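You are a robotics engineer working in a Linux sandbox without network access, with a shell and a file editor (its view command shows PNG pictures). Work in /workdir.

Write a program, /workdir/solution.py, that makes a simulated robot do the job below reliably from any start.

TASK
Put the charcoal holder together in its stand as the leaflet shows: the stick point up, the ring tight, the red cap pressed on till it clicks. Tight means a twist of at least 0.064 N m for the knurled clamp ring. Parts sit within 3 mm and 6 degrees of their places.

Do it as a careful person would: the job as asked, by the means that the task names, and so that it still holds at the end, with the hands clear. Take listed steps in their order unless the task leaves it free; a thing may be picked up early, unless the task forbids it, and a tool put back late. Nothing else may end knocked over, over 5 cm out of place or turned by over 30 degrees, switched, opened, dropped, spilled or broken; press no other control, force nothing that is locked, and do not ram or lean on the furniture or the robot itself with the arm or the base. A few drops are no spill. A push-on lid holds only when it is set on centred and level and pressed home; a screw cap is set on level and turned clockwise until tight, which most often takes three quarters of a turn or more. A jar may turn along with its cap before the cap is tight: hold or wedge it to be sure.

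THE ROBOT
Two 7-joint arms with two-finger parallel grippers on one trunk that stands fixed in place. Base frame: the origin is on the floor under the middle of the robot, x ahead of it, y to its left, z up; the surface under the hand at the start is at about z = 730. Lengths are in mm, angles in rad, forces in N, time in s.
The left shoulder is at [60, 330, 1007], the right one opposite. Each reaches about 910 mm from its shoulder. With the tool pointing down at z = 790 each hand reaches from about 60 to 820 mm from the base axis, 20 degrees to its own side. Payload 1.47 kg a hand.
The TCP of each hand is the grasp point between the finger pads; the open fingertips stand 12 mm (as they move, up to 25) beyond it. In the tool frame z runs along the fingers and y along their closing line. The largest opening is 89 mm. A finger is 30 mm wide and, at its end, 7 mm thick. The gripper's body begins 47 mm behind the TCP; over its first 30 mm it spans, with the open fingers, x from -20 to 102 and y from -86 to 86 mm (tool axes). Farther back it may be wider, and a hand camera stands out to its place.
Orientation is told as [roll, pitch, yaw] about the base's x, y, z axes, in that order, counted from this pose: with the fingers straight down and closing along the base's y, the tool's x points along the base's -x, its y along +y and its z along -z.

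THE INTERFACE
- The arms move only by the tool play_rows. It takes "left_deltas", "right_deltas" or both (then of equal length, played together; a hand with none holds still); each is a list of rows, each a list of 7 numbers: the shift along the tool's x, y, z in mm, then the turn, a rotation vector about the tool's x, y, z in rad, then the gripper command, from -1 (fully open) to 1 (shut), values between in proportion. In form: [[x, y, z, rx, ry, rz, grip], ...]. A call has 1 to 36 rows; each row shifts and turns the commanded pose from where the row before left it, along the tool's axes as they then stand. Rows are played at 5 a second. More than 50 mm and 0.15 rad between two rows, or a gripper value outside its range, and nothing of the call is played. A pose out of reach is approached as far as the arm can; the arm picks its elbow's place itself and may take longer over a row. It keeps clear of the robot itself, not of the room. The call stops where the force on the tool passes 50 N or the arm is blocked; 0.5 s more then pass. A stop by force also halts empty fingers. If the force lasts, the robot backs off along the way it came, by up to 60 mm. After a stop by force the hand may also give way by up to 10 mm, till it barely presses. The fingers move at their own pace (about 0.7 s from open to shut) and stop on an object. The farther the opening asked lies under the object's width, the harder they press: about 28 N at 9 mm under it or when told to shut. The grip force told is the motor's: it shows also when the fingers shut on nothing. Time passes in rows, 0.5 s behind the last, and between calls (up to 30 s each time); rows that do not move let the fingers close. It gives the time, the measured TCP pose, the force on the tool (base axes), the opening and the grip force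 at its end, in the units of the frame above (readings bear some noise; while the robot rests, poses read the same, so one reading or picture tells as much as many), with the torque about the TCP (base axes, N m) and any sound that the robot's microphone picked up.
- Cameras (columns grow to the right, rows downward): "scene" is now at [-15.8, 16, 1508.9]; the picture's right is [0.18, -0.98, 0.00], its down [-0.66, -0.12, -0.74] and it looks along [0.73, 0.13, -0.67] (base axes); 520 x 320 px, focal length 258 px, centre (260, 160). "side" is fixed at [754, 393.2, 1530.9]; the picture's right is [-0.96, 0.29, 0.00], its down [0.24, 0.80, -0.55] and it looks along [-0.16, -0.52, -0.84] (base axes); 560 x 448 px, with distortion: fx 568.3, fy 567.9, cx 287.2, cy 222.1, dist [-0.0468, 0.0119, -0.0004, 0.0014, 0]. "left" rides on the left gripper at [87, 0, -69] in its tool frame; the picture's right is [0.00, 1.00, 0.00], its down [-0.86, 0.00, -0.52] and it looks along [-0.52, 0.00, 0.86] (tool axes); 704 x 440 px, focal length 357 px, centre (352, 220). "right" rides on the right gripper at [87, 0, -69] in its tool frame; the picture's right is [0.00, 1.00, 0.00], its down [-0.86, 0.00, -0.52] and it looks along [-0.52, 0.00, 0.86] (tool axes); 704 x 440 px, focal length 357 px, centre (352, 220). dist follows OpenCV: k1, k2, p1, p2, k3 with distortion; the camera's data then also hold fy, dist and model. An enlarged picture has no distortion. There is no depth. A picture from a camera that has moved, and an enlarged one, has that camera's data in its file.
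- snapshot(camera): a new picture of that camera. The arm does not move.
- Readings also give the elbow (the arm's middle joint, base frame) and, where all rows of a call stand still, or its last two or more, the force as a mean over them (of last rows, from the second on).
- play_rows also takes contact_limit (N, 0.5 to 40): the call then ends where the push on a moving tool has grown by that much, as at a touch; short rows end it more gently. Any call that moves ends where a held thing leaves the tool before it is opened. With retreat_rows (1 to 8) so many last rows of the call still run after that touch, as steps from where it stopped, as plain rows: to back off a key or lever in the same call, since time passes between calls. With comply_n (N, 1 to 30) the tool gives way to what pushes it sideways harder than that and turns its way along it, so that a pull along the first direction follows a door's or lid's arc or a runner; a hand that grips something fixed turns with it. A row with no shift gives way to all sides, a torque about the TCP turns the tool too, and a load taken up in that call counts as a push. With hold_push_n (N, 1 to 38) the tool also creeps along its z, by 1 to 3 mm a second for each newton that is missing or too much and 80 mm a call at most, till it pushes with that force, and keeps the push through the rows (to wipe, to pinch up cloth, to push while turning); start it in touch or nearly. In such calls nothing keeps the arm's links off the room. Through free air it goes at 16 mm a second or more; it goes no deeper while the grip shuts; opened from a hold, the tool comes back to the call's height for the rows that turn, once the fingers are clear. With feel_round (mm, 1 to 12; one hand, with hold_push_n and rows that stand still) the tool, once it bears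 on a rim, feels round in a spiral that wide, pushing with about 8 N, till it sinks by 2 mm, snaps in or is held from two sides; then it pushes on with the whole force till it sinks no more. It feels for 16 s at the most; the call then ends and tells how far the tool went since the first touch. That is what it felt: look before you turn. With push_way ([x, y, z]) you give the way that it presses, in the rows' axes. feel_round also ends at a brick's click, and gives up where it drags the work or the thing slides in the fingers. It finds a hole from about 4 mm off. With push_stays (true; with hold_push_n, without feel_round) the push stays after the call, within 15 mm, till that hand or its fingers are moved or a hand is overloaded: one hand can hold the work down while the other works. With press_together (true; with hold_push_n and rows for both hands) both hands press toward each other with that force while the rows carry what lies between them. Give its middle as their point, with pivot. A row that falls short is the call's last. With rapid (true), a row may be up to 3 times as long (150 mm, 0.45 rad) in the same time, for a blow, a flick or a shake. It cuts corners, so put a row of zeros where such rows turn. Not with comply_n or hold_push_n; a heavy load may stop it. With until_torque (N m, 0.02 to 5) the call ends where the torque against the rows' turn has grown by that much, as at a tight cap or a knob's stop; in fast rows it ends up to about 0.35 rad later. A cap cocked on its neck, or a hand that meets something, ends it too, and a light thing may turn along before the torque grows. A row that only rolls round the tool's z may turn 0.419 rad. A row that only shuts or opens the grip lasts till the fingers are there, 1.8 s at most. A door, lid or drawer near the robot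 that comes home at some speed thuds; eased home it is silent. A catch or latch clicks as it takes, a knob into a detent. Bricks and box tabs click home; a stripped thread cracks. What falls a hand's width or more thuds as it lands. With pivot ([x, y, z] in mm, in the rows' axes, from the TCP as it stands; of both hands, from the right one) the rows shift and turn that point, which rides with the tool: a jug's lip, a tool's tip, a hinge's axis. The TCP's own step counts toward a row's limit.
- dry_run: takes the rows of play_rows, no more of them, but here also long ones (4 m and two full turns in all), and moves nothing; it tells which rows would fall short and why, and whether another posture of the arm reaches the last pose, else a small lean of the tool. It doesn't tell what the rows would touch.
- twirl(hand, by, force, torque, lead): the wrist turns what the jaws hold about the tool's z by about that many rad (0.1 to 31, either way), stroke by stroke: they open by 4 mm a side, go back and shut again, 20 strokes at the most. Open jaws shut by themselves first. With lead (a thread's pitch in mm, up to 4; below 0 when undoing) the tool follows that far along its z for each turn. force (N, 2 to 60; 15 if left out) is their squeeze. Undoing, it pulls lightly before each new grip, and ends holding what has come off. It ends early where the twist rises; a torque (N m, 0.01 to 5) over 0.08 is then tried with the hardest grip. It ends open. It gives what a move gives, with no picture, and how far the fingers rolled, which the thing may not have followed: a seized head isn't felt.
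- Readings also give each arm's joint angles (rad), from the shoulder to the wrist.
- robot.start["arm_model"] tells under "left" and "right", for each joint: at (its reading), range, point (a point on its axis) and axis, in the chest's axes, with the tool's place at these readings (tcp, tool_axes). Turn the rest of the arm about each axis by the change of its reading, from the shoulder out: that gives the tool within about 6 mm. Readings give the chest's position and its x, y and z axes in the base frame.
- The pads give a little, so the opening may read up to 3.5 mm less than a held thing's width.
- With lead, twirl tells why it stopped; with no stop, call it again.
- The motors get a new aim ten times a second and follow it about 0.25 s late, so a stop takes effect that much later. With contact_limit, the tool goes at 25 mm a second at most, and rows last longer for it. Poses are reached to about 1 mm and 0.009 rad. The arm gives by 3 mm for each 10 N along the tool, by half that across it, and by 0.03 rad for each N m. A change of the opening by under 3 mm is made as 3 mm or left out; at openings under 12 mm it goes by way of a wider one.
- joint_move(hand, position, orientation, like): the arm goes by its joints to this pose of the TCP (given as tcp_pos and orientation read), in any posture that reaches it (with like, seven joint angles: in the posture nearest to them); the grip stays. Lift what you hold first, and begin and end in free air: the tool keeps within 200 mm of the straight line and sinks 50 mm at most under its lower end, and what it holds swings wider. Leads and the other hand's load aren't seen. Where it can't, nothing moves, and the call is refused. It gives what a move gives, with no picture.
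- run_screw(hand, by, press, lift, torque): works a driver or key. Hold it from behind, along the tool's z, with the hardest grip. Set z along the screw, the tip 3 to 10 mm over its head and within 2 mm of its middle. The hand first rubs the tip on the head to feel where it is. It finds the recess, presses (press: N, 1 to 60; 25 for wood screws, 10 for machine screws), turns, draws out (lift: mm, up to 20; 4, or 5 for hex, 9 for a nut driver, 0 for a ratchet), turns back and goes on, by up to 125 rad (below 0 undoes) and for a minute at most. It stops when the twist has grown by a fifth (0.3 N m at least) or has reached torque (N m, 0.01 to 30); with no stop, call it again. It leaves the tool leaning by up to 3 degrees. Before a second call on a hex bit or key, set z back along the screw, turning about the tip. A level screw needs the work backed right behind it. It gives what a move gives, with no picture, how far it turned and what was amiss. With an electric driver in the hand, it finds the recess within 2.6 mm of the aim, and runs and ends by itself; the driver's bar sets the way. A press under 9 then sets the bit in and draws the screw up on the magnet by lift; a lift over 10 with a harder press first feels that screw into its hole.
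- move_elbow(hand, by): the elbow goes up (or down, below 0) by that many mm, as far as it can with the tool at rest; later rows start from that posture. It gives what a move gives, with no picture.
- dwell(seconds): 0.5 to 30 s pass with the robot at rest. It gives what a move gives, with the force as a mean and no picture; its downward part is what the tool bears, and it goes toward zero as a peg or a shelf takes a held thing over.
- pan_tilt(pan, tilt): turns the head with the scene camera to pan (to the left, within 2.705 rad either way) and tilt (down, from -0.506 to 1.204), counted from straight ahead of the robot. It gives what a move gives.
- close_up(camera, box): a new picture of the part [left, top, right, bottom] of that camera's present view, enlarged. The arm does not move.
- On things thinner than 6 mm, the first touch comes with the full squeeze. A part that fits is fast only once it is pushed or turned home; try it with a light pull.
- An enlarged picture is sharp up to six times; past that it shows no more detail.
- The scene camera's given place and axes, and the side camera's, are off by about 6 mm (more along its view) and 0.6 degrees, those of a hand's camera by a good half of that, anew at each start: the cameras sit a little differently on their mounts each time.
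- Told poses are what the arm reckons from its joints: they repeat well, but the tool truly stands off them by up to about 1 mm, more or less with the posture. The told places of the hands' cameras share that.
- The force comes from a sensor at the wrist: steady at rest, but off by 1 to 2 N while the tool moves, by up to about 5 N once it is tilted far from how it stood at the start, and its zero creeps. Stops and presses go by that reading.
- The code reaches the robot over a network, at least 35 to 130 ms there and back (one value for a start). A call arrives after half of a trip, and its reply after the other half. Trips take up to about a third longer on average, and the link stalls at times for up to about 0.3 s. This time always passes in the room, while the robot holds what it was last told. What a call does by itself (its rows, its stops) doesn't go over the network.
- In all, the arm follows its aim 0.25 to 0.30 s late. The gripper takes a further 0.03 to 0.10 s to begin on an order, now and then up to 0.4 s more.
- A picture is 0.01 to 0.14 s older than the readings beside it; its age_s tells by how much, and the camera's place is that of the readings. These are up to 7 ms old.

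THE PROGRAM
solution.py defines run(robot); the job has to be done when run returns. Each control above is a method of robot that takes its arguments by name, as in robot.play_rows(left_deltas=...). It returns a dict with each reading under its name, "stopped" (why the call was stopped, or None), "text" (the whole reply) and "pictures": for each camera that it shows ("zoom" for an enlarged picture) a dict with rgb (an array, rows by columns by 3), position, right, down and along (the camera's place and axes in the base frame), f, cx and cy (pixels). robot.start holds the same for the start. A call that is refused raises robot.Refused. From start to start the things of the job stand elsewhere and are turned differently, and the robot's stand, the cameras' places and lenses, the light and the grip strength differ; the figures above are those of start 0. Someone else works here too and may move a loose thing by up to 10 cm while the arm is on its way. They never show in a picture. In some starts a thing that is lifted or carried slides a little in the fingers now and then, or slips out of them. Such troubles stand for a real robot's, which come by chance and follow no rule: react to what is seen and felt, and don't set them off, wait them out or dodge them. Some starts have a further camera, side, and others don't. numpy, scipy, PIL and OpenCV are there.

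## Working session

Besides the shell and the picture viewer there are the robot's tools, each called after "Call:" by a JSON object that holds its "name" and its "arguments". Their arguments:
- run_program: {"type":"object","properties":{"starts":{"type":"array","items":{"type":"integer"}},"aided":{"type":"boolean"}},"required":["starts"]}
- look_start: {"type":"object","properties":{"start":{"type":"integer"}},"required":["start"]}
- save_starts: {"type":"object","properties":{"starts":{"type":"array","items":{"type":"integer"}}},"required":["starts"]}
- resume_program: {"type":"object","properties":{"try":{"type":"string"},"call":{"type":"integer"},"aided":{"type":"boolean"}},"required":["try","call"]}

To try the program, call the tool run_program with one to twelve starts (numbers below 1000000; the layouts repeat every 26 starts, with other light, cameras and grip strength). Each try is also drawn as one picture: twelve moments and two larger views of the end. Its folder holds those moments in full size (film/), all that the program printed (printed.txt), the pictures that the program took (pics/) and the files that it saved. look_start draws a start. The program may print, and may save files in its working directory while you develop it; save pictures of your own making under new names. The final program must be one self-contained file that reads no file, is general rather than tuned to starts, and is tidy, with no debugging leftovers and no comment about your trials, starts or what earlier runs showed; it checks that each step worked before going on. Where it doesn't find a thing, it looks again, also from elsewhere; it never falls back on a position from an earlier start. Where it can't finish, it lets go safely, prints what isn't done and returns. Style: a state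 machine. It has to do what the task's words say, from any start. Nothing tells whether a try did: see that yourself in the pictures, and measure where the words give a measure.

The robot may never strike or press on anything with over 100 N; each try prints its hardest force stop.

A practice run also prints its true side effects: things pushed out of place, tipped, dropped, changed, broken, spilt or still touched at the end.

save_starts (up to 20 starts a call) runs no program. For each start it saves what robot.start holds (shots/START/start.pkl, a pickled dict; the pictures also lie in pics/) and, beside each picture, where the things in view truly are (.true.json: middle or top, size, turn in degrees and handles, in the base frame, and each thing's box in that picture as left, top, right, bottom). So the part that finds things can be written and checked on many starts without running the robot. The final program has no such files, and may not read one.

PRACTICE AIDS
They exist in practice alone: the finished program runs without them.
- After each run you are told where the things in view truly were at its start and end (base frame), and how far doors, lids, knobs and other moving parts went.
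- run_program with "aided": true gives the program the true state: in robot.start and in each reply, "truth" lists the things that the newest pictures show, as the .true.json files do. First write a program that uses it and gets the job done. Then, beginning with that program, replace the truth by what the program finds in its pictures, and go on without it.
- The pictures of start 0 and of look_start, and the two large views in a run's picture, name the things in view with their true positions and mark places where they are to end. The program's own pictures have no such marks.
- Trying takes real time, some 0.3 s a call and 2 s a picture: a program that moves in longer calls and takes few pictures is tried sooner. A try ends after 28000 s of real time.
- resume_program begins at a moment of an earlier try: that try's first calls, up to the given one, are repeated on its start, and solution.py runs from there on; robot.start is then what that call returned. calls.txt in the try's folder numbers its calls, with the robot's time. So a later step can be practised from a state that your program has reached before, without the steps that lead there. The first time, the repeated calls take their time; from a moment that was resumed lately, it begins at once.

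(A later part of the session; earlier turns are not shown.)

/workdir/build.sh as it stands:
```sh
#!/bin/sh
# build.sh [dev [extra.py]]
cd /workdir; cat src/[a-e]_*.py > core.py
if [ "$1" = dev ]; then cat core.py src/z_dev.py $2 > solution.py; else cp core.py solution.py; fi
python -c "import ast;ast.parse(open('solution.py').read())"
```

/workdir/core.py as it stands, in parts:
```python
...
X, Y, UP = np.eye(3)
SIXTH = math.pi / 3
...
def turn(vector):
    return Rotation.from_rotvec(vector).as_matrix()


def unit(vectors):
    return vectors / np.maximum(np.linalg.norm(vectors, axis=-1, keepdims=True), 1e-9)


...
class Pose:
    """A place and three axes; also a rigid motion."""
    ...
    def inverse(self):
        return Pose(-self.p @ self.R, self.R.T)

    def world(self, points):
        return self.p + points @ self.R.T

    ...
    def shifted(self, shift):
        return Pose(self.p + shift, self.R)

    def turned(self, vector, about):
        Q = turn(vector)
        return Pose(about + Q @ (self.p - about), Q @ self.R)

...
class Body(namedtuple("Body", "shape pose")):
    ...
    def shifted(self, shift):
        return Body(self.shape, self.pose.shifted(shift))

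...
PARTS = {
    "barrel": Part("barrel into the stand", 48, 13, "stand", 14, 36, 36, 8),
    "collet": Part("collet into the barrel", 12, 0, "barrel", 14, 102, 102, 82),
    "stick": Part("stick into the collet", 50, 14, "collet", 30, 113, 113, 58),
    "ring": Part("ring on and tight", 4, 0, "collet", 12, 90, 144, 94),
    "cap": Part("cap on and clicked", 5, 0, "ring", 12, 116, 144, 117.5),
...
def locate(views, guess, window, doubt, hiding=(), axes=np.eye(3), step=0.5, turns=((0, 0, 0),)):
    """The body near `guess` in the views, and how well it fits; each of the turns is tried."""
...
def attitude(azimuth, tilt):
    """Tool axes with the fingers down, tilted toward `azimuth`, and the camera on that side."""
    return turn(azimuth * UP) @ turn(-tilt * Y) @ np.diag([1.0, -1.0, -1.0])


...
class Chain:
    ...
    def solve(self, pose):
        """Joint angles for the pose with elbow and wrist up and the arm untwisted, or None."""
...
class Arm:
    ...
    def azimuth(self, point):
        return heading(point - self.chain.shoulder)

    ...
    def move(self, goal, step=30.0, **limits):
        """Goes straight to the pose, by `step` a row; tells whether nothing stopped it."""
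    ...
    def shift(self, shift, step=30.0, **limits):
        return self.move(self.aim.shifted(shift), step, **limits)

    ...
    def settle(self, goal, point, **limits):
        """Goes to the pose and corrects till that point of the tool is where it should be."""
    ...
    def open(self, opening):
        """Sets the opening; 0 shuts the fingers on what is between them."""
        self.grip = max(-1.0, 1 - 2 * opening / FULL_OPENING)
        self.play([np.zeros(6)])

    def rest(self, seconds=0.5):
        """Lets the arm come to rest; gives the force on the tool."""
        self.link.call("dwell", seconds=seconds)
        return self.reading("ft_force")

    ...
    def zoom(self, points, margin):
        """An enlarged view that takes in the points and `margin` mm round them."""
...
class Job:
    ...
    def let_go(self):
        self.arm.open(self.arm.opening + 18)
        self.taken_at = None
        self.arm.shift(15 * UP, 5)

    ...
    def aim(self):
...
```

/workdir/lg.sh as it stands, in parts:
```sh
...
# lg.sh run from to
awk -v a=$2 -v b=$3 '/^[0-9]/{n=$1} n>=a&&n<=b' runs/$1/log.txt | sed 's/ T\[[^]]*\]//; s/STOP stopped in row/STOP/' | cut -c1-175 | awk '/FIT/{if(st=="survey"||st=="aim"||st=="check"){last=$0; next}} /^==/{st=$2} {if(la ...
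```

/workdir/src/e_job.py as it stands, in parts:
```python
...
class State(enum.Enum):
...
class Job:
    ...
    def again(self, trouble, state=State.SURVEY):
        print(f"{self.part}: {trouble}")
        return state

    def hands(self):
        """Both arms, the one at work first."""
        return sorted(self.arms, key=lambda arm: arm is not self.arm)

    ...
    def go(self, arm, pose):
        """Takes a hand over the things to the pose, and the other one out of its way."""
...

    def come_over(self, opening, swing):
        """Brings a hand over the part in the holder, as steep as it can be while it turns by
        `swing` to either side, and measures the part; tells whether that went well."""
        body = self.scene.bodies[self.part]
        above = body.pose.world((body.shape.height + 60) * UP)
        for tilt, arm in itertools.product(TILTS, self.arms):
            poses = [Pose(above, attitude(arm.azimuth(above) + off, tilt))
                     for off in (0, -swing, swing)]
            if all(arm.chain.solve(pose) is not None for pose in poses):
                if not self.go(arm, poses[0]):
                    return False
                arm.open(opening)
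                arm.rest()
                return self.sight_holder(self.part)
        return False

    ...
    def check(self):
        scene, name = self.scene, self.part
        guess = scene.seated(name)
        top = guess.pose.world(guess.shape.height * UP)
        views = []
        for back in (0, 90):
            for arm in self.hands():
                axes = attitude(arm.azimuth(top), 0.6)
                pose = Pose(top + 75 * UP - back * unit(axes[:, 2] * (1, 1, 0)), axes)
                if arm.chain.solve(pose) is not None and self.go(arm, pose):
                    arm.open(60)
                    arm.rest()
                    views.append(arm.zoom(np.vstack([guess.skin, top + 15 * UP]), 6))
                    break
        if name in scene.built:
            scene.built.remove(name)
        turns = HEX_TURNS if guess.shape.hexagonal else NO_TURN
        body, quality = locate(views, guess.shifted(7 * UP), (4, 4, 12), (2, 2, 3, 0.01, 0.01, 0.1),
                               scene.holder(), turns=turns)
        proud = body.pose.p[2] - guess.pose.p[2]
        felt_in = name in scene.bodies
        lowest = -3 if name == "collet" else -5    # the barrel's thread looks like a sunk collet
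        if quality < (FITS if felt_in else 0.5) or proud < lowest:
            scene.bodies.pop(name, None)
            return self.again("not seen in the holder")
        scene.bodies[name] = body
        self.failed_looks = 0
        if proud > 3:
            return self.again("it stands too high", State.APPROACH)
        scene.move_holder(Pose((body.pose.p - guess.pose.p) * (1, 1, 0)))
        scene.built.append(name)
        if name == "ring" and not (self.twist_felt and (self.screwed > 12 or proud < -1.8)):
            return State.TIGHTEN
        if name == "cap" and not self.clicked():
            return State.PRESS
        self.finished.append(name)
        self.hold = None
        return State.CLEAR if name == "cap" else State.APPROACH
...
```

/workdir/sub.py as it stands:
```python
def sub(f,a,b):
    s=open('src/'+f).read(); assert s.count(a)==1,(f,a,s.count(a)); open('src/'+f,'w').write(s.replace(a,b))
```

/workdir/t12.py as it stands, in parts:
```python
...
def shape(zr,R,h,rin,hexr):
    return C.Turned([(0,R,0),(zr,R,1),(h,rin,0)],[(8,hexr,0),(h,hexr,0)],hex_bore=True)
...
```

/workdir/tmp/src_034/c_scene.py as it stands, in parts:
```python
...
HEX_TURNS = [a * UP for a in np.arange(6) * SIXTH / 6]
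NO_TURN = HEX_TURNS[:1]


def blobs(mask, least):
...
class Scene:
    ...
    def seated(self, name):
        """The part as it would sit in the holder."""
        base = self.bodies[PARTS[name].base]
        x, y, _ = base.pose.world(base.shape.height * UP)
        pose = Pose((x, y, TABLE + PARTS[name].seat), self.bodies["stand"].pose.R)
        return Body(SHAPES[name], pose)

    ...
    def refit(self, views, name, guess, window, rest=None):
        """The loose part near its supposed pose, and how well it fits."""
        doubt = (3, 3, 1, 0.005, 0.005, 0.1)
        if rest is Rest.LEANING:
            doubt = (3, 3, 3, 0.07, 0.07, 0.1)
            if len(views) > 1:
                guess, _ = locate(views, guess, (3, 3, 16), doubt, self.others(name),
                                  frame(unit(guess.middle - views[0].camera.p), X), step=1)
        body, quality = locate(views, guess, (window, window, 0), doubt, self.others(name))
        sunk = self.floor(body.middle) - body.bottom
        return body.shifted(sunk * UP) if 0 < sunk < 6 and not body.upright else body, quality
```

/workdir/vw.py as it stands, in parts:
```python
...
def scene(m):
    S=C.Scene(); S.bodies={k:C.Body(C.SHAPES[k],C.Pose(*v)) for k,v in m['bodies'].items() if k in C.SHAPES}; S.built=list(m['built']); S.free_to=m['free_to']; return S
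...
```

```bash
cd /workdir && python - <<'E'
from sub import sub
sub('c_scene.py','''NO_TURN = HEX_TURNS[:1]
''','''NO_TURN = HEX_TURNS[:1]
LEANS = [turn(k * SIXTH * UP) @ (0.3 * X) for k in range(6)]
''')
sub('c_scene.py','''        return body.shifted(sunk * UP) if 0 < sunk < 6 and not body.upright else body, quality
''','''        return body.shifted(sunk * UP) if 0 < sunk < 6 and not body.upright else body, quality

    def refit_seated(self, views, name):
        """The part as it sits in the holder or hangs askew on it, and how well it fits."""
        guess, holder = self.seated(name).shifted(7 * UP), self.holder()
        turns = HEX_TURNS if guess.shape.hexagonal else NO_TURN
        body, quality = locate(views, guess, (4, 4, 12), (2, 2, 3, 0.01, 0.01, 0.1), holder,
                               turns=turns)
        if quality < 0.6:
            doubt = (3, 3, 3, 0.15, 0.15, 0.1)
            rough, _ = locate(views, guess, (8, 8, 12), doubt, holder, step=1, turns=LEANS)
            askew, fit = locate(views, rough, (1, 1, 1), doubt, holder)
            if fit > max(0.6, quality + 0.2):
                return askew, fit
        return body, quality
''')
sub('e_job.py','''        guess = scene.seated(name)
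        top = guess.pose.world(guess.shape.height * UP)
        views = []
        for back in (0, 90):
            for arm in self.hands():
                axes = attitude(arm.azimuth(top), 0.6)
                pose = Pose(top + 75 * UP - back * unit(axes[:, 2] * (1, 1, 0)), axes)
                if arm.chain.solve(pose) is not None and self.go(arm, pose):
                    arm.open(60)
                    arm.rest()
                    views.append(arm.zoom(np.vstack([guess.skin, top + 15 * UP]), 6))
                    break
        if name in scene.built:
            scene.built.remove(name)
        turns = HEX_TURNS if guess.shape.hexagonal else NO_TURN
        body, quality = locate(views, guess.shifted(7 * UP), (4, 4, 12), (2, 2, 3, 0.01, 0.01, 0.1),
                               scene.holder(), turns=turns)
        proud''','''        guess = scene.seated(name)
        views = self.views_of(guess)
        if name in scene.built:
            scene.built.remove(name)
        body, quality = scene.refit_seated(views, name)
        proud''')
sub('e_job.py','''        if proud > 3:
            return self.again("it stands too high", State.APPROACH)
''','''        if proud > 3 or body.tilt > 0.1:
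            return self.again("it stands too high or askew", State.APPROACH)
''')
sub('e_job.py','''    def come_over(self, opening, swing):''','''    def views_of(self, body):
        """Two enlarged views of a part in the holder: from above, and from before it."""
        top, views = body.pose.world(body.shape.height * UP), []
        for back in (0, 90):
            for arm in self.hands():
                axes = attitude(arm.azimuth(top), 0.6)
                pose = Pose(top + 75 * UP - back * unit(axes[:, 2] * (1, 1, 0)), axes)
                if arm.chain.solve(pose) is not None and self.go(arm, pose):
                    arm.open(60)
                    arm.rest()
                    views.append(arm.zoom(np.vstack([body.skin, top + 15 * UP]), 6))
                    break
        return views

    def come_over(self, opening, swing):''')
E
./build.sh dev; grep -n "" runs/035_start184/calls.txt | sed -n '586,594p' | cut -c1-150; cat x_tilt.py; cat x_moved.py
```

```text
586:586 1167.5 s play_rows
587:587 1168.3 s play_rows
588:588 1174.5 s play_rows
589:589 1175.5 s play_rows
590:590 1176.9 s play_rows
591:591 1178.2 s play_rows
592:592 1179.8 s play_rows
593:593 1182.8 s joint_move
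594:594 1184.6 s joint_move

def setup(job,rec):
    global TILTS
    TILTS=(0.35,0.5)

def setup(job,rec):
    import random
    rnd=random.Random(int(abs(rec.start['right_tcp_pos'][1]*1000+rec.start['left_tcp_pos'][0]*10))+SEED)
    todo={(n,rnd.choice(['approach','carry','carry','check']+{'ring':['tighten']*2,'cap':['press']*2}.get(n,[]))) for n in PARTS}
    def wrap(state):
        f=getattr(job,state)
        def g():
            name,S=job.part,job.scene
            if (name,state) in todo:
                todo.discard((name,state))
                while True:
                    a=rnd.uniform(0,7); d=rnd.uniform(25,100)*np.array([math.cos(a),math.sin(a),0])
                    if state=='approach' or abs(S.bodies['board'].pose.local(S.bodies['stand'].middle+d))[:2].__gt__((122,142)).any() and S.bodies['stand'].middle[0]+d[0]<730: break
                if state=='approach':
                    for n in S.bodies.keys()-{'stand',*S.built}: S.bodies[n]=S.bodies[n].shifted(d*(1,1,0)-max(0,d[0]-10)*X)
                else:
                    S.move_holder(Pose(d))
                    if state=='check': S.bodies[name]=S.bodies[name].shifted(d)
                print('INJECTED move',name,state,d)
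            return f()
        setattr(job,state,g)
    for s in ('approach','carry','check','tighten','press'): wrap(s)
SEED=0
```

```bash
cd /workdir && cat > x_askew.py <<'E'

def setup(job,rec):
    import random
    rnd=random.Random(int(abs(rec.start['right_tcp_pos'][1]*1000+rec.start['left_tcp_pos'][0]*10)))
    done=set(); f=job.insert
    def g():
        name=job.part
        if name=='cap' and name not in done:
            done.add(name); job.now='insert'
            arm,hold,part=job.arm,job.hold,PARTS[name]
            home=job.goal@hold.inverse(); hover=part.entry+4-part.seat
            arm.move(home.shifted((hover+10)*UP),20)
            arm.settle(home.shifted(hover*UP),hold.p)
            arm.shift(-19*UP,1.2,contact_limit=3)
            a=rnd.uniform(0,7); about=job.goal.p+(part.entry-part.seat-7)*UP
            arm.move(arm.aim.turned(0.3*np.array([math.cos(a),math.sin(a),0]),about),contact_limit=2)
            arm.shift(-8*UP,1.2,contact_limit=1.5)
            print('INJECTED askew',round(a,1))
            job.let_go(); job.scene.bodies[name]=job.scene.seated(name); return State.CHECK
        return f()
    job.insert=g
E
./build.sh dev x_askew.py
```

```text
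(no output)
```

Call:
{"name": "run_program", "arguments": {"starts": [208,209,210,211,212,213], "aided": true}}

```text
start 208: the program ran to its end; ended at 399 s after 250 calls; force stops 0; side effects: none; picture: runs/036_start208/film.png
truly, at the start (base frame, mm): iron holder stand middle [701.0, 61.0, 748.0], turned -104.0 degrees; walnut holder barrel middle [730.0, -190.0, 782.0], turned -90.0 degrees; brass collet middle [665.0, -95.0, 763.0], turned -90.0 degrees; thick charcoal stick middle [730.0, -125.0, 777.0], turned -90.0 degrees; knurled clamp ring middle [665.0, -165.0, 764.0], turned -90.0 degrees; red point cap middle [730.0, -65.0, 767.0], turned -90.0 degrees
truly, at the end (base frame, mm): iron holder stand middle [701.0, 61.0, 748.0], turned -105.0 degrees; walnut holder barrel middle [701.0, 61.0, 785.0], turned -45.0 degrees; brass collet middle [702.0, 60.0, 827.0], turned -74.0 degrees; thick charcoal stick middle [701.0, 61.0, 831.0], turned -74.0 degrees; knurled clamp ring middle [701.0, 61.0, 838.0], turned -76.0 degrees; red point cap middle [701.0, 61.0, 866.0], turned -106.0 degrees; holder parts board middle [705.0, -130.0, 746.0], turned -90.0 degrees
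INJECTED askew 6.6
Done: the holder is put together, the ring tight, the cap clicked on.
real 399 calls 250 sim 398.6

start 209: the program ran to its end; ended at 419 s after 252 calls; force stops 0; side effects: none; picture: runs/036_start209/film.png
truly, at the start (base frame, mm): iron holder stand middle [657.0, 104.0, 748.0], turned -88.0 degrees; walnut holder barrel middle [683.0, -132.0, 782.0], turned -88.0 degrees; brass collet middle [614.0, -40.0, 763.0], turned -88.0 degrees; thick charcoal stick middle [680.0, -67.0, 777.0], turned -88.0 degrees; knurled clamp ring middle [617.0, -110.0, 764.0], turned -88.0 degrees; red point cap middle [678.0, -7.0, 767.0], turned -88.0 degrees; holder parts board middle [655.0, -73.0, 746.0], turned -88.0 degrees
truly, at the end (base frame, mm): iron holder stand middle [657.0, 104.0, 748.0], turned -88.0 degrees; walnut holder barrel middle [657.0, 104.0, 785.0], turned -28.0 degrees; brass collet middle [657.0, 104.0, 827.0], turned -74.0 degrees; thick charcoal stick middle [657.0, 104.0, 831.0], turned -81.0 degrees; knurled clamp ring middle [657.0, 104.0, 838.0], turned -73.0 degrees; red point cap middle [657.0, 104.0, 866.0], turned -73.0 degrees
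INJECTED askew 1.3
Done: the holder is put together, the ring tight, the cap clicked on.
real 429 calls 252 sim 419.0

start 210: the program ran to its end; ended at 411 s after 241 calls; force stops 0; side effects: none; picture: runs/036_start210/film.png
truly, at the start (base frame, mm): iron holder stand middle [651.0, 110.0, 748.0], turned -88.0 degrees; walnut holder barrel middle [680.0, -140.0, 782.0], turned -90.0 degrees; brass collet middle [615.0, -45.0, 763.0], turned -90.0 degrees; thick charcoal stick middle [680.0, -75.0, 777.0], turned -90.0 degrees; knurled clamp ring middle [615.0, -115.0, 764.0], turned -90.0 degrees; red point cap middle [680.0, -15.0, 767.0], turned -90.0 degrees; holder parts board middle [655.0, -80.0, 746.0], turned -90.0 degrees
truly, at the end (base frame, mm): iron holder stand middle [651.0, 110.0, 748.0], turned -88.0 degrees; walnut holder barrel middle [651.0, 110.0, 785.0], turned -28.0 degrees; brass collet middle [651.0, 111.0, 827.0], turned -75.0 degrees; thick charcoal stick middle [651.0, 111.0, 831.0], turned -87.0 degrees; knurled clamp ring middle [651.0, 110.0, 838.0], turned -78.0 degrees; red point cap middle [651.0, 110.0, 866.0], turned -67.0 degrees; holder parts board middle [655.0, -80.0, 746.0], turned -90.0 degrees
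INJECTED askew 0.6
Done: the holder is put together, the ring tight, the cap clicked on.
real 410 calls 241 sim 410.6

start 211: the program ran to its end; ended at 603 s after 361 calls; force stops 0; side effects: none; picture: runs/036_start211/film.png
truly, at the start (base frame, mm): iron holder stand middle [695.0, 114.0, 748.0], turned -62.0 degrees; walnut holder barrel middle [735.0, -141.0, 782.0], turned -88.0 degrees; brass collet middle [667.0, -48.0, 763.0], turned -88.0 degrees; thick charcoal stick middle [733.0, -76.0, 777.0], turned -88.0 degrees; knurled clamp ring middle [670.0, -118.0, 764.0], turned -88.0 degrees; red point cap middle [732.0, -16.0, 767.0], turned -88.0 degrees; holder parts board middle [709.0, -81.0, 746.0], turned -88.0 degrees
truly, at the end (base frame, mm): iron holder stand middle [695.0, 114.0, 748.0], turned -63.0 degrees; walnut holder barrel middle [695.0, 114.0, 785.0], turned -63.0 degrees; brass collet middle [695.0, 114.0, 827.0], turned -66.0 degrees; thick charcoal stick middle [695.0, 115.0, 831.0], turned -81.0 degrees; knurled clamp ring middle [695.0, 114.0, 838.0], turned -76.0 degrees; red point cap middle [695.0, 114.0, 866.0], turned -66.0 degrees
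ring: it does not go in
INJECTED askew 1.9
Done: the holder is put together, the ring tight, the cap clicked on.
real 704 calls 361 sim 603.3

start 212: the program ran to its end; ended at 536 s after 315 calls; force stops 0; side effects: none; picture: runs/036_start212/film.png
truly, at the start (base frame, mm): iron holder stand middle [649.0, 202.0, 748.0], turned -72.0 degrees; walnut holder barrel middle [680.0, -40.0, 782.0], turned -90.0 degrees; brass collet middle [615.0, 55.0, 763.0], turned -90.0 degrees; thick charcoal stick middle [680.0, 25.0, 777.0], turned -90.0 degrees; knurled clamp ring middle [615.0, -15.0, 764.0], turned -90.0 degrees; red point cap middle [680.0, 85.0, 767.0], turned -90.0 degrees; holder parts board middle [655.0, 20.0, 746.0], turned -90.0 degrees
truly, at the end (base frame, mm): iron holder stand middle [649.0, 202.0, 748.0], turned -72.0 degrees; walnut holder barrel middle [650.0, 202.0, 785.0], turned -72.0 degrees; brass collet middle [650.0, 202.0, 827.0], turned -82.0 degrees; thick charcoal stick middle [649.0, 202.0, 831.0], turned -87.0 degrees; knurled clamp ring middle [650.0, 202.0, 838.0], turned -62.0 degrees; red point cap middle [650.0, 202.0, 866.0], turned 12.0 degrees
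cap: it has left the fingers
cap: it has left the fingers
INJECTED askew 2.4
Done: the holder is put together, the ring tight, the cap clicked on.
real 521 calls 315 sim 535.7

start 213: the program ran to its end; ended at 390 s after 248 calls; force stops 0; side effects: none; picture: runs/036_start213/film.png
truly, at the start (base frame, mm): iron holder stand middle [633.0, 162.0, 748.0], turned -81.0 degrees; walnut holder barrel middle [680.0, -90.0, 782.0], turned -90.0 degrees; brass collet middle [615.0, 5.0, 763.0], turned -90.0 degrees; thick charcoal stick middle [680.0, -25.0, 777.0], turned -90.0 degrees; knurled clamp ring middle [615.0, -65.0, 764.0], turned -90.0 degrees; red point cap middle [680.0, 35.0, 767.0], turned -90.0 degrees; holder parts board middle [655.0, -30.0, 746.0], turned -90.0 degrees; leaflet middle [889.0, 195.0, 863.0], turned -91.0 degrees
truly, at the end (base frame, mm): iron holder stand middle [633.0, 162.0, 748.0], turned -81.0 degrees; walnut holder barrel middle [633.0, 162.0, 785.0], turned -21.0 degrees; brass collet middle [633.0, 162.0, 827.0], turned -72.0 degrees; thick charcoal stick middle [633.0, 162.0, 831.0], turned -71.0 degrees; knurled clamp ring middle [633.0, 162.0, 838.0], turned -70.0 degrees; red point cap middle [633.0, 162.0, 866.0], turned -101.0 degrees; leaflet middle [889.0, 195.0, 863.0], turned -91.0 degrees
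INJECTED askew 4.8
Done: the holder is put together, the ring tight, the cap clicked on.
real 396 calls 248 sim 390.5
```

```bash
cd /workdir && grep -n "^==" runs/036_start211/log.txt | tail -22; awk '/== approach ring/{f=1} f{print} /== check ring/{if(f)exit}' runs/036_start211/log.txt | sed 's/ T\[[^]]*\]//; s/STOP stopped in row/STOP/; s/ q\[[^]]*\]//' | grep -v dwell | cut -c1-170 | head -150
```

```text
163:== aim stick right 131
179:== insert stick right 132
190:== check stick right 152
204:== approach ring right 159
217:== grasp ring right 167
221:== carry ring right 170
226:== aim ring right 176
242:== insert ring right 178
321:== carry ring right 408
326:== aim ring right 414
342:== insert ring right 416
368:== check ring right 493
380:== tighten ring right 502
397:== check ring left 614
409:== approach cap left 621
422:== grasp cap left 630
426:== carry cap left 634
431:== aim cap left 642
456:== check cap left 656
468:== press cap left 663
496:== check cap left 695
508:== clear cap left 702
== approach ring right 159
127 play_rows right_deltas=1 -> [622.0, 62.6, 955.8] F[0.0, 0.8, -0.9] w59.6/0.1 t165.0
128 joint_move hand=right -> [670.0, -118.8, 955.4] F[0.3, 0.7, -0.5] w59.6/0.2 t166.2
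129 play_rows right_deltas=1 -> [669.9, -118.1, 955.4] F[0.2, 0.9, -0.6] w46.8/0.0 t167.2
131 close_up camera=right box=[291, 225, 409, 298]
   FIT ring q=0.60 moved=[-0.5 -0.4  0. ] mid=[ 669.8 -118.2  763.8] tilt=0.0 err=[-0.2 -0.2 -0.2] true_tilt=0
132 play_rows right_deltas=14 contact_limit=6 -> [669.8, -118.1, 816.5] F[0.0, 0.9, -0.7] w46.4/0.1 t174.6
134 close_up camera=right box=[270, 249, 424, 345]
   FIT ring q=0.63 moved=[0.1 0.4 0.4] mid=[ 669.9 -117.8  764.3] tilt=0.1 err=[-0.1  0.2  0.3] true_tilt=0
135 play_rows right_deltas=1 contact_limit=6 -> [669.6, -118.1, 818.0] F[0.1, 0.6, -0.6] w46.4/0.1 t176.7
   PLAN right 46.6 tilt 0.55 along 14
== grasp ring right 167
136 play_rows right_deltas=8 contact_limit=5 -> [669.7, -117.3, 779.2] F[0.2, 0.9, -0.7] w46.4/0.0 t178.9
137 play_rows right_deltas=1 -> [669.6, -117.3, 779.1] F[0.2, 1.0, -0.7] w26.9/28.2 t180.1
138 play_rows right_deltas=4 -> [669.5, -117.6, 799.8] F[0.0, 0.8, -1.1] w26.9/27.8 t181.5
== carry ring right 170
139 play_rows right_deltas=5 -> [668.6, -118.1, 925.8] F[0.3, 1.0, -1.2] w26.9/28.1 t183.1
140 joint_move hand=right -> [656.5, 81.7, 927.1] F[0.2, 0.7, -0.8] w26.5/28.2 t185.0
141 play_rows right_deltas=1 contact_limit=5 -> [654.5, 85.3, 925.6] F[0.3, 0.5, -0.9] w26.5/27.9 t186.6
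== aim ring right 176
143 close_up camera=right box=[245, 255, 445, 381]
   FIT ring q=0.67 moved=[ 0.4  0.3 -1.3] mid=[654.7  85.8 909.3] tilt=0.5 err=[ 0.7 -0.2  1.3] true_tilt=1
   FIT ring q=0.39 moved=[-4.3 -3.3  7.5] mid=[650.1  82.5 894.1] tilt=0.8 err=[ -3.9  -3.5 -13.9] true_tilt=1
   FIT ring q=0.63 moved=[-1.1 -0.4  9.2] mid=[653.4  84.9 903.8] tilt=0.7 err=[-0.6 -1.1 -4.2] true_tilt=1
   FIT ring q=0.68 moved=[ 0.1 -0.2  5. ] mid=[654.4  85.4 907.7] tilt=0.9 err=[ 0.4 -0.6 -0.3] true_tilt=1
   FIT ring q=0.71 moved=[ 0.2  0.1 -2.3] mid=[654.5  85.6 908.4] tilt=0.7 err=[ 0.5 -0.4  0.4] true_tilt=1
   FIT ring q=0.71 moved=[  0.3   0.2 -10. ] mid=[654.6  85.7 908.6] tilt=0.6 err=[ 0.6 -0.3  0.6] true_tilt=1
   FIT ring q=0.44 moved=[0.3 0.2 1.9] mid=[650.5  82.8 896.1] tilt=1.3 err=[ -3.5  -3.2 -11.9] true_tilt=1
   FIT ring q=0.61 moved=[0.4 0.3 1.3] mid=[653.7  85.2 905.1] tilt=0.9 err=[-0.3 -0.8 -2.9] true_tilt=1
   FIT ring q=0.71 moved=[0.1 0.2 0.6] mid=[654.5  85.6 908.2] tilt=0.7 err=[ 0.5 -0.4  0.2] true_tilt=1
   FIT ring q=0.70 moved=[-0.  -0.1 -0.2] mid=[654.5  85.6 908.2] tilt=0.7 err=[ 0.5 -0.4  0.2] true_tilt=1
   FIT ring q=0.70 moved=[-0.1 -0.1 -0.4] mid=[654.5  85.6 908.2] tilt=0.7 err=[ 0.5 -0.4  0.2] true_tilt=1
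   FIT ring q=0.70 moved=[-0.  -0.1 -0.2] mid=[654.4  85.5 908.1] tilt=0.8 err=[ 0.4 -0.5  0.1] true_tilt=1
144 close_up camera=right box=[293, 158, 410, 232]
   FIT collet q=0.89 moved=[0.5 0.3 0. ] mid=[695.9 114.1 828.2] tilt=0.2 err=[-0.1 -0.9  1.2] true_tilt=0
== insert ring right 178
145 play_rows right_deltas=3 -> [695.3, 114.2, 924.2] F[0.1, 0.5, -1.1] w26.5/27.9 t189.8
146 play_rows right_deltas=2 contact_limit=4 -> [695.3, 114.2, 909.6] F[0.1, 0.5, -0.8] w26.5/28.1 t190.9
147 play_rows right_deltas=1 -> [695.2, 114.2, 910.8] F[0.2, 0.5, -0.8] w26.5/28.1 t191.7
148 play_rows right_deltas=1 -> [696.3, 114.2, 910.5] F[0.2, 0.4, -0.8] w26.5/27.4 t192.4
149 play_rows right_deltas=1 -> [695.2, 114.0, 910.5] F[0.2, 0.5, -0.8] w26.5/27.9 t193.2
150 play_rows right_deltas=1 -> [695.3, 114.0, 910.6] F[0.1, 0.6, -0.8] w26.5/28.0 t194.0
151 play_rows right_deltas=36 contact_limit=3 -> [696.2, 113.4, 869.0] F[0.1, 0.6, -0.5] w26.5/27.9 t201.7
152 play_rows right_deltas=12 contact_limit=3 -> [695.9, 113.6, 861.8] F[-0.1, 0.7, -0.4] w26.5/28.3 t203.8 STOP 8 (right hand): the force on the tool changed by as much 
153 play_rows right_deltas=7 contact_limit=5 -> [695.9, 113.7, 861.7] F[0.1, 0.6, 0.1] w26.5/27.6 t205.5 STOP 6 (right hand): the force on the tool changed by as much as 
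154 play_rows right_deltas=7 contact_limit=8 -> [696.2, 114.1, 861.7] F[0.2, 0.6, 0.2] w26.5/28.3 t207.9 STOP 7 (right hand): the force on the tool changed by as much as 
155 play_rows right_deltas=17 -> [695.7, 113.2, 910.9] F[0.1, 0.6, -1.5] w26.5/27.7 t211.9
156 play_rows right_deltas=1 contact_limit=4 -> [695.7, 113.2, 910.7] F[0.0, 0.6, -1.5] w26.5/27.7 t212.7
157 play_rows right_deltas=1 -> [697.3, 114.9, 911.0] F[0.1, 0.5, -1.4] w26.5/28.1 t213.4
158 play_rows right_deltas=1 -> [697.3, 114.8, 910.8] F[0.1, 0.4, -1.5] w26.5/28.4 t214.2
159 play_rows right_deltas=1 -> [696.2, 114.8, 910.4] F[0.1, 0.5, -1.4] w26.5/27.8 t215.0
160 play_rows right_deltas=1 -> [696.4, 114.8, 910.7] F[0.2, 0.5, -1.4] w26.5/27.6 t215.7
161 play_rows right_deltas=36 contact_limit=3 -> [697.0, 114.6, 887.8] F[-0.4, 0.3, -1.2] w26.5/27.7 t220.9 STOP 23 (right hand): the force on the tool changed by as much
162 play_rows right_deltas=29 contact_limit=5 -> [696.5, 114.7, 861.9] F[-0.9, 0.5, -0.6] w26.5/28.1 t226.8 STOP 27 (right hand): the force on the tool changed by as much
163 play_rows right_deltas=7 contact_limit=8 -> [697.0, 115.1, 862.0] F[-0.5, 0.8, 0.2] w26.5/27.8 t228.9 STOP 7 (right hand): the force on the tool changed by as much as
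164 play_rows right_deltas=17 -> [698.0, 114.5, 910.1] F[0.1, 0.7, -1.6] w26.5/28.0 t232.8
165 play_rows right_deltas=1 contact_limit=4 -> [695.6, 113.4, 909.2] F[0.2, 0.7, -1.3] w26.5/28.1 t233.6
166 play_rows right_deltas=1 -> [694.8, 113.4, 910.3] F[-0.1, 0.7, -1.6] w26.5/28.1 t234.4
167 play_rows right_deltas=1 -> [694.9, 113.3, 910.8] F[0.0, 0.6, -1.5] w26.5/27.4 t235.1
168 play_rows right_deltas=1 -> [693.8, 113.3, 911.0] F[0.1, 0.7, -1.5] w26.5/27.5 t235.9
169 play_rows right_deltas=1 -> [695.0, 113.4, 910.4] F[0.2, 0.6, -1.5] w26.5/28.5 t236.7
170 play_rows right_deltas=36 contact_limit=3 -> [694.6, 112.8, 889.7] F[0.1, 0.8, -0.2] w26.5/27.7 t241.5 STOP 22 (right hand): the force on the tool changed by as much 
171 play_rows right_deltas=31 contact_limit=5 -> [694.8, 113.0, 889.7] F[0.2, 0.8, 0.3] w26.5/27.8 t243.3 STOP 6 (right hand): the force on the tool changed by as much as
172 play_rows right_deltas=31 contact_limit=8 -> [694.9, 113.0, 889.6] F[0.4, 0.8, 0.4] w26.5/27.7 t245.7 STOP 9 (right hand): the force on the tool changed by as much as
173 play_rows right_deltas=8 -> [695.1, 112.9, 910.6] F[0.1, 0.8, -1.3] w26.5/27.9 t247.8
174 play_rows right_deltas=1 contact_limit=4 -> [694.9, 115.2, 910.5] F[0.1, 0.6, -1.3] w26.5/28.0 t248.6
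175 play_rows right_deltas=36 contact_limit=3 -> [695.3, 115.5, 889.5] F[0.6, 0.7, 0.1] w26.5/28.1 t253.5 STOP 22 (right hand): the force on the tool changed by as much a
176 play_rows right_deltas=30 contact_limit=5 -> [695.4, 115.6, 889.5] F[0.5, 0.6, 0.2] w26.5/28.1 t255.3 STOP 6 (right hand): the force on the tool changed by as much as
177 play_rows right_deltas=30 contact_limit=8 -> [695.6, 116.0, 889.4] F[0.3, 0.5, 0.4] w26.5/27.8 t257.8 STOP 10 (right hand): the force on the tool changed by as much a
178 play_rows right_deltas=8 -> [694.6, 115.1, 910.5] F[0.0, 0.7, -1.4] w26.5/28.1 t259.9
179 play_rows right_deltas=1 contact_limit=4 -> [696.1, 112.0, 911.0] F[-0.1, 0.9, -1.3] w26.5/27.6 t260.7
180 play_rows right_deltas=1 -> [695.9, 113.3, 910.6] F[0.1, 0.7, -1.4] w26.5/27.9 t261.5
181 play_rows right_deltas=1 -> [695.9, 112.9, 910.4] F[0.0, 0.6, -1.4] w26.5/28.0 t262.2
182 play_rows right_deltas=1 -> [696.1, 112.0, 910.3] F[-0.1, 0.8, -1.5] w26.5/28.1 t263.0
183 play_rows right_deltas=1 -> [697.0, 113.2, 911.1] F[0.0, 0.7, -1.5] w26.5/27.9 t263.7
184 play_rows right_deltas=36 contact_limit=3 -> [697.1, 113.1, 889.8] F[0.1, 0.7, 0.1] w26.5/27.6 t268.7 STOP 22 (right hand): the force on the tool changed by as much a
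185 play_rows right_deltas=31 contact_limit=5 -> [697.2, 113.3, 889.8] F[0.2, 0.7, 0.4] w26.5/28.0 t270.5 STOP 6 (right hand): the force on the tool changed by as much as
186 play_rows right_deltas=31 contact_limit=8 -> [697.2, 113.5, 889.8] F[0.2, 0.6, 0.5] w26.5/28.0 t272.9 STOP 9 (right hand): the force on the tool changed by as much as
187 play_rows right_deltas=7 -> [697.7, 113.6, 910.4] F[0.0, 0.8, -1.4] w26.5/27.9 t274.8
188 play_rows right_deltas=1 contact_limit=4 -> [697.7, 115.2, 910.1] F[0.1, 0.7, -1.5] w26.5/28.3 t275.6
189 play_rows right_deltas=1 -> [697.7, 115.1, 910.0] F[0.1, 0.8, -1.4] w26.5/27.7 t276.3
190 play_rows right_deltas=1 -> [697.8, 115.9, 910.8] F[0.1, 0.7, -1.4] w26.5/27.5 t277.1
191 play_rows right_deltas=1 -> [697.8, 115.9, 910.7] F[0.2, 0.7, -1.4] w26.5/27.8 t277.9
192 play_rows right_deltas=1 -> [697.8, 115.0, 910.4] F[0.2, 0.7, -1.4] w26.5/28.3 t278.6
193 play_rows right_deltas=36 contact_limit=3 -> [698.3, 115.4, 889.2] F[0.0, 0.6, -0.1] w26.5/28.3 t283.6 STOP 22 (right hand): the force on the tool changed by as much 
194 play_rows right_deltas=30 contact_limit=5 -> [697.9, 115.7, 888.4] F[0.3, 1.3, -1.0] w26.5/27.6 t285.4 STOP 6 (right hand): the force on the tool changed by as much a
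195 play_rows right_deltas=29 contact_limit=8 -> [698.3, 115.4, 861.8] F[-2.4, 0.0, 6.1] w26.5/27.8 t291.8
196 play_rows right_deltas=14 -> [698.2, 115.6, 896.3] F[0.1, 0.7, -1.4] w26.5/28.3 t295.1
197 play_rows right_deltas=2 contact_limit=4 -> [692.5, 111.8, 910.1] F[0.4, 0.3, -1.5] w26.5/28.1 t296.3
198 play_rows right_deltas=1 -> [693.8, 113.3, 911.3] F[0.3, 0.9, -1.5] w26.5/28.1 t297.1
199 play_rows right_deltas=1 -> [693.8, 112.1, 910.5] F[0.1, 0.8, -1.5] w26.5/28.1 t297.9
200 play_rows right_deltas=1 -> [692.7, 112.0, 910.0] F[0.1, 0.9, -1.5] w26.5/27.6 t298.6
201 play_rows right_deltas=1 -> [693.8, 112.1, 911.1] F[0.1, 0.8, -1.6] w26.5/27.7 t299.4
202 play_rows right_deltas=36 contact_limit=3 -> [693.9, 112.9, 889.5] F[0.0, 0.8, -0.2] w26.5/28.6 t304.4 STOP 22 (right hand): the force on the tool changed by as much 
203 play_rows right_deltas=30 contact_limit=5 -> [693.9, 112.9, 889.5] F[0.3, 0.7, 0.1] w26.5/27.6 t306.2 STOP 6 (right hand): the force on the tool changed by as much as
204 play_rows right_deltas=30 contact_limit=8 -> [694.4, 113.3, 889.4] F[0.3, 0.8, 0.3] w26.5/28.0 t308.6 STOP 9 (right hand): the force on the tool changed by as much as
205 play_rows right_deltas=8 -> [693.1, 112.2, 911.0] F[0.0, 0.6, -1.7] w26.5/28.1 t310.8
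206 play_rows right_deltas=1 contact_limit=4 -> [698.2, 115.1, 910.9] F[0.0, 0.6, -1.7] w26.5/28.3 t311.6
207 play_rows right_deltas=1 -> [698.9, 116.0, 910.4] F[0.1, 0.6, -1.5] w26.5/27.9 t312.5
208 play_rows right_deltas=36 contact_limit=3 -> [698.9, 116.4, 869.7] F[-0.5, 0.2, 0.1] w26.5/28.1 t320.2
209 play_rows right_deltas=12 contact_limit=3 -> [698.5, 116.2, 865.6] F[0.1, 0.5, -0.7] w26.5/27.2 t322.1 STOP 7 (right hand): the force on the tool changed by as much a
210 play_rows right_deltas=10 contact_limit=5 -> [698.5, 116.2, 865.2] F[-0.3, 0.4, -0.3] w26.5/27.9 t323.8 STOP 6 (right hand): the force on the tool changed by as much 
211 play_rows right_deltas=10 contact_limit=8 -> [698.6, 115.9, 862.5] F[-0.8, 0.0, -0.6] w26.5/27.9 t326.3 STOP 10 (right hand): the force on the tool changed by as much
212 play_rows right_deltas=17 -> [699.1, 116.6, 910.9] F[0.0, 0.5, -1.6] w26.5/27.9 t330.2
213 play_rows right_deltas=1 contact_limit=4 -> [693.2, 112.5, 911.5] F[-0.1, 0.7, -1.6] w26.5/27.2 t331.1
214 play_rows right_deltas=1 -> [692.5, 111.1, 910.2] F[0.0, 0.6, -1.3] w26.5/28.2 t331.8
215 play_rows right_deltas=1 -> [692.3, 112.7, 910.5] F[0.1, 0.8, -1.5] w26.5/27.7 t332.6
216 play_rows right_deltas=1 -> [692.6, 111.3, 911.0] F[0.1, 0.9, -1.5] w26.5/27.5 t333.4
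217 play_rows right_deltas=1 -> [692.5, 111.5, 910.8] F[0.1, 0.8, -1.5] w26.5/28.3 t334.1
218 play_rows right_deltas=36 contact_limit=3 -> [692.3, 112.0, 889.7] F[0.0, 0.8, -0.1] w26.5/27.7 t339.0 STOP 22 (right hand): the force on the tool changed by as much 
219 play_rows right_deltas=31 contact_limit=5 -> [692.1, 111.8, 889.7] F[0.2, 0.9, 0.3] w26.5/27.6 t340.8 STOP 6 (right hand): the force on the tool changed by as much as
220 play_rows right_deltas=31 contact_limit=8 -> [692.6, 111.8, 889.6] F[0.2, 1.4, 0.4] w26.5/27.7 t343.3 STOP 10 (right hand): the force on the tool changed by as much a
221 play_rows right_deltas=8 -> [692.6, 111.7, 909.9] F[0.1, 0.8, -1.6] w26.5/27.6 t345.4
ring: it does not go in
== carry ring right 408
222 play_rows right_deltas=1 -> [692.7, 112.0, 927.3] F[0.1, 0.9, -1.3] w26.5/28.5 t346.4
223 joint_move hand=right -> [655.8, 83.8, 928.6] F[0.0, 0.9, -1.7] w26.5/27.9 t347.5
224 play_rows right_deltas=1 contact_limit=5 -> [655.7, 83.6, 926.9] F[0.0, 0.8, -1.5] w26.5/27.8 t348.2
== aim ring right 414
226 close_up camera=right box=[245, 253, 444, 378]
   FIT ring q=0.56 moved=[ 1.3  0.9 -1.8] mid=[657.2  84.6 908.8] tilt=0.5 err=[1.2 0.6 2.8] true_tilt=3
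   FIT ring q=0.39 moved=[-5.7 -4.1  7.9] mid=[652.   80.8 894.3] tilt=7.1 err=[ -4.   -3.2 -11.7] true_tilt=3
   FIT ring q=0.67 moved=[-1.3 -0.8  7.8] mid=[655.   83.1 902.3] tilt=1.2 err=[-1.  -0.9 -3.7] true_tilt=3
   FIT ring q=0.69 moved=[-3.  -2.2  2.1] mid=[654.5  82.7 904.5] tilt=6.7 err=[-1.5 -1.3 -1.5] true_tilt=3
   FIT ring q=0.68 moved=[-3.  -2.3 -5.6] mid=[654.6  82.7 904.8] tilt=6.9 err=[-1.4 -1.3 -1.2] true_tilt=3
   FIT ring q=0.52 moved=[-2.5 -1.7 -9.6] mid=[655.2  83.3 908.8] tilt=7.1 err=[-0.8 -0.7  2.8] true_tilt=3
   FIT ring q=0.48 moved=[0.8 0.2 4.1] mid=[653.   81.2 898.4] tilt=7.9 err=[-3.  -2.8 -7.6] true_tilt=3
   FIT ring q=0.61 moved=[0.  0.1 1.1] mid=[655.2  83.3 903.4] tilt=2.0 err=[-0.8 -0.7 -2.6] true_tilt=3
   FIT ring q=0.69 moved=[-0.   0.2  0.1] mid=[654.5  82.8 904.6] tilt=6.6 err=[-1.5 -1.2 -1.4] true_tilt=3
   FIT ring q=0.69 moved=[-0.   0.2 -0.3] mid=[654.5  82.8 904.5] tilt=6.5 err=[-1.5 -1.2 -1.5] true_tilt=3
   FIT ring q=0.67 moved=[-0.6 -0.2 -3.7] mid=[654.6  83.  905.1] tilt=6.7 err=[-1.4 -1.  -0.9] true_tilt=3
   FIT ring q=0.69 moved=[ 0.   0.1 -0. ] mid=[654.5  82.9 904.5] tilt=6.4 err=[-1.5 -1.1 -1.5] true_tilt=3
227 close_up camera=right box=[289, 156, 406, 229]
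   FIT collet q=0.45 moved=[-2.9 -2.9  0. ] mid=[693.1 111.2 828.2] tilt=0.2 err=[ 38.1  27.2 -64.8] true_tilt=3
== insert ring right 416
228 play_rows right_deltas=3 -> [692.6, 110.2, 927.4] F[0.1, 1.1, -1.7] w26.5/28.0 t351.3
229 play_rows right_deltas=2 contact_limit=4 -> [692.4, 110.3, 916.7] F[0.0, 0.8, -1.6] w26.5/28.2 t352.3
230 play_rows right_deltas=36 contact_limit=3 -> [692.1, 110.2, 889.2] F[0.1, 0.8, -0.4] w26.5/28.0 t358.6 STOP 29 (right hand): the force on the tool changed by as much 
231 play_rows right_deltas=25 contact_limit=5 -> [692.2, 110.3, 889.2] F[-0.1, 0.9, -0.2] w26.5/28.2 t360.3 STOP 6 (right hand): the force on the tool changed by as much 
232 play_rows right_deltas=25 contact_limit=8 -> [692.5, 110.7, 889.2] F[0.0, 1.0, -0.1] w26.5/28.1 t362.7 STOP 9 (right hand): the force on the tool changed by as much a
233 play_rows right_deltas=10 -> [692.5, 110.5, 916.6] F[-0.1, 1.0, -1.8] w26.5/28.0 t365.2
234 play_rows right_deltas=1 contact_limit=4 -> [692.5, 110.5, 916.3] F[-0.1, 1.0, -1.8] w26.5/28.0 t366.0
235 play_rows right_deltas=1 -> [693.5, 111.6, 917.1] F[-0.2, 0.9, -1.8] w26.5/27.8 t366.8
236 play_rows right_deltas=1 -> [693.6, 111.4, 916.8] F[-0.1, 0.8, -1.7] w26.5/27.7 t367.6
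237 play_rows right_deltas=1 -> [692.8, 111.7, 916.7] F[-0.3, 0.8, -1.7] w26.5/27.8 t368.3
238 play_rows right_deltas=1 -> [693.1, 111.5, 916.3] F[0.0, 0.9, -1.8] w26.5/27.8 t369.1
239 play_rows right_deltas=36 contact_limit=3 -> [693.0, 110.9, 889.7] F[0.0, 1.0, -0.2] w26.5/27.5 t375.1 STOP 28 (right hand): the force on the tool changed by as much 
240 play_rows right_deltas=26 contact_limit=5 -> [693.0, 110.9, 889.7] F[0.0, 1.1, 0.0] w26.5/28.2 t376.9 STOP 6 (right hand): the force on the tool changed by as much as
241 play_rows right_deltas=26 contact_limit=8 -> [693.3, 111.1, 889.6] F[0.1, 1.1, 0.0] w26.5/27.6 t379.2 STOP 9 (right hand): the force on the tool changed by as much as
242 play_rows right_deltas=10 -> [692.5, 110.5, 916.6] F[-0.1, 0.9, -1.8] w26.5/28.1 t381.8
```

```bash
cd /workdir && cat > t58.py <<'E'
import glob,re
from collections import Counter
N=Counter()
for f in sorted(glob.glob('runs/02[6-9]*/log.txt')+glob.glob('runs/03*/log.txt')):
    T=re.split(r'^== ',open(f).read(),flags=re.M)
    for k,t in enumerate(T):
        if not t.startswith('insert'): continue
        name=t.split()[1]; N[name]+=1
        L=[l for l in t.split('\n') if 'play_rows' in l]
        z=lambda l: float(re.search(r'-> \[[^,]*,[^,]*, ([\d.]*)\]',l).group(1))
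        stops=[(z(l),re.search(r'contact_limit=(\d)',l).group(1)) for l in L if re.search('contact_limit=[358]',l)]
        if len(stops)>1 and any(s[1]=='8' for s in stops):
            last=stops[-1][0]
            print(f[5:-8],name,'FAILED' if 'does not go' in t else 'ok',[round(s-last,1) for s,c in stops if c=='8'][:10],len(stops))
print(N)
E
python t58.py
```

```text
030_start27 barrel ok [0.0] 3
030_start27 cap ok [6.0] 4
030_start29 barrel FAILED [-0.3, -0.3, -0.1, -0.4, -0.1, -0.2, 0.0] 21
030_start29 barrel ok [27.8] 5
030_start29 cap ok [6.0] 4
033_start156 ring ok [7.7, 8.1, 18.9, 8.0, 7.7] 20
033_start157 ring FAILED [0.0, -19.4, -19.5, -19.4, -19.3, -19.5, 0.0] 26
033_start157 ring FAILED [0.1, 0.0, 19.1, -0.1, 0.1, -0.1, 0.0] 27
033_start157 ring FAILED [-0.3, -19.5, -19.1, -19.5, -19.2, -19.4, 0.0] 26
033_start158 ring ok [8.2, 8.2] 10
033_start159 cap ok [5.5] 4
033_start160 barrel FAILED [-2.0, -1.8, -2.3] 13
033_start161 cap ok [5.8] 4
033_start163 barrel ok [25.9, 27.0] 8
033_start164 barrel FAILED [0.1, 0.2, 0.2, 0.1, 0.0, 0.0, 0.0] 21
033_start164 barrel FAILED [0.3, 0.1, -0.1, 0.0, 0.1, 0.0, 0.0] 21
033_start164 barrel FAILED [-0.1, -0.2, -0.2, -0.4, -0.3, -0.3, 0.0] 21
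033_start164 barrel FAILED [0.3, 0.2, 0.0, -0.1, 0.2, -0.1, 0.0] 21
033_start164 barrel FAILED [0.1, 0.1, 0.0, 0.1, 0.0, -0.1, 0.0] 21
033_start164 barrel FAILED [0.1, 0.4, 0.1, 0.1, 0.0, 0.2, 0.0] 21
033_start164 barrel FAILED [0.1, 0.4, 0.2, 0.2, 0.1, -0.2, 0.0] 21
033_start164 barrel FAILED [0.4, 0.2, 0.0, 0.3, 0.3, 0.2, 0.0] 21
033_start164 barrel FAILED [0.1, -0.1, -0.1, 0.0, -0.3, 0.0, 0.0] 21
033_start164 barrel FAILED [0.4, 0.1, 0.1, 0.5, 0.4, -0.1, 0.0] 21
033_start164 barrel FAILED [0.1, -0.1, 0.1, 0.2, 0.0, -0.1, 0.0] 21
033_start164 barrel FAILED [0.0, 0.2, 0.1, 0.1, 0.1, -0.1, 0.0] 21
033_start164 barrel FAILED [0.1, 0.2, 0.3, 0.4, 0.2, 0.0, 0.0] 21
033_start165 barrel FAILED [-1.0, -1.0] 11
033_start165 barrel FAILED [-1.3] 9
034_start160 barrel FAILED [-1.6] 11
034_start164 barrel ok [0.0] 3
035_start184 stick ok [53.4] 5
035_start184 cap FAILED [-1.7, -4.7, 0.0] 15
035_start185 collet ok [0.0] 3
036_start211 ring FAILED [-27.9, -27.6, 0.0, -0.2, 0.2, -27.8, -0.2, -27.1, 0.0] 29
036_start211 ring ok [23.6, 24.0] 9
Counter({'barrel': 77, 'collet': 53, 'stick': 47, 'ring': 47, 'cap': 36})
```

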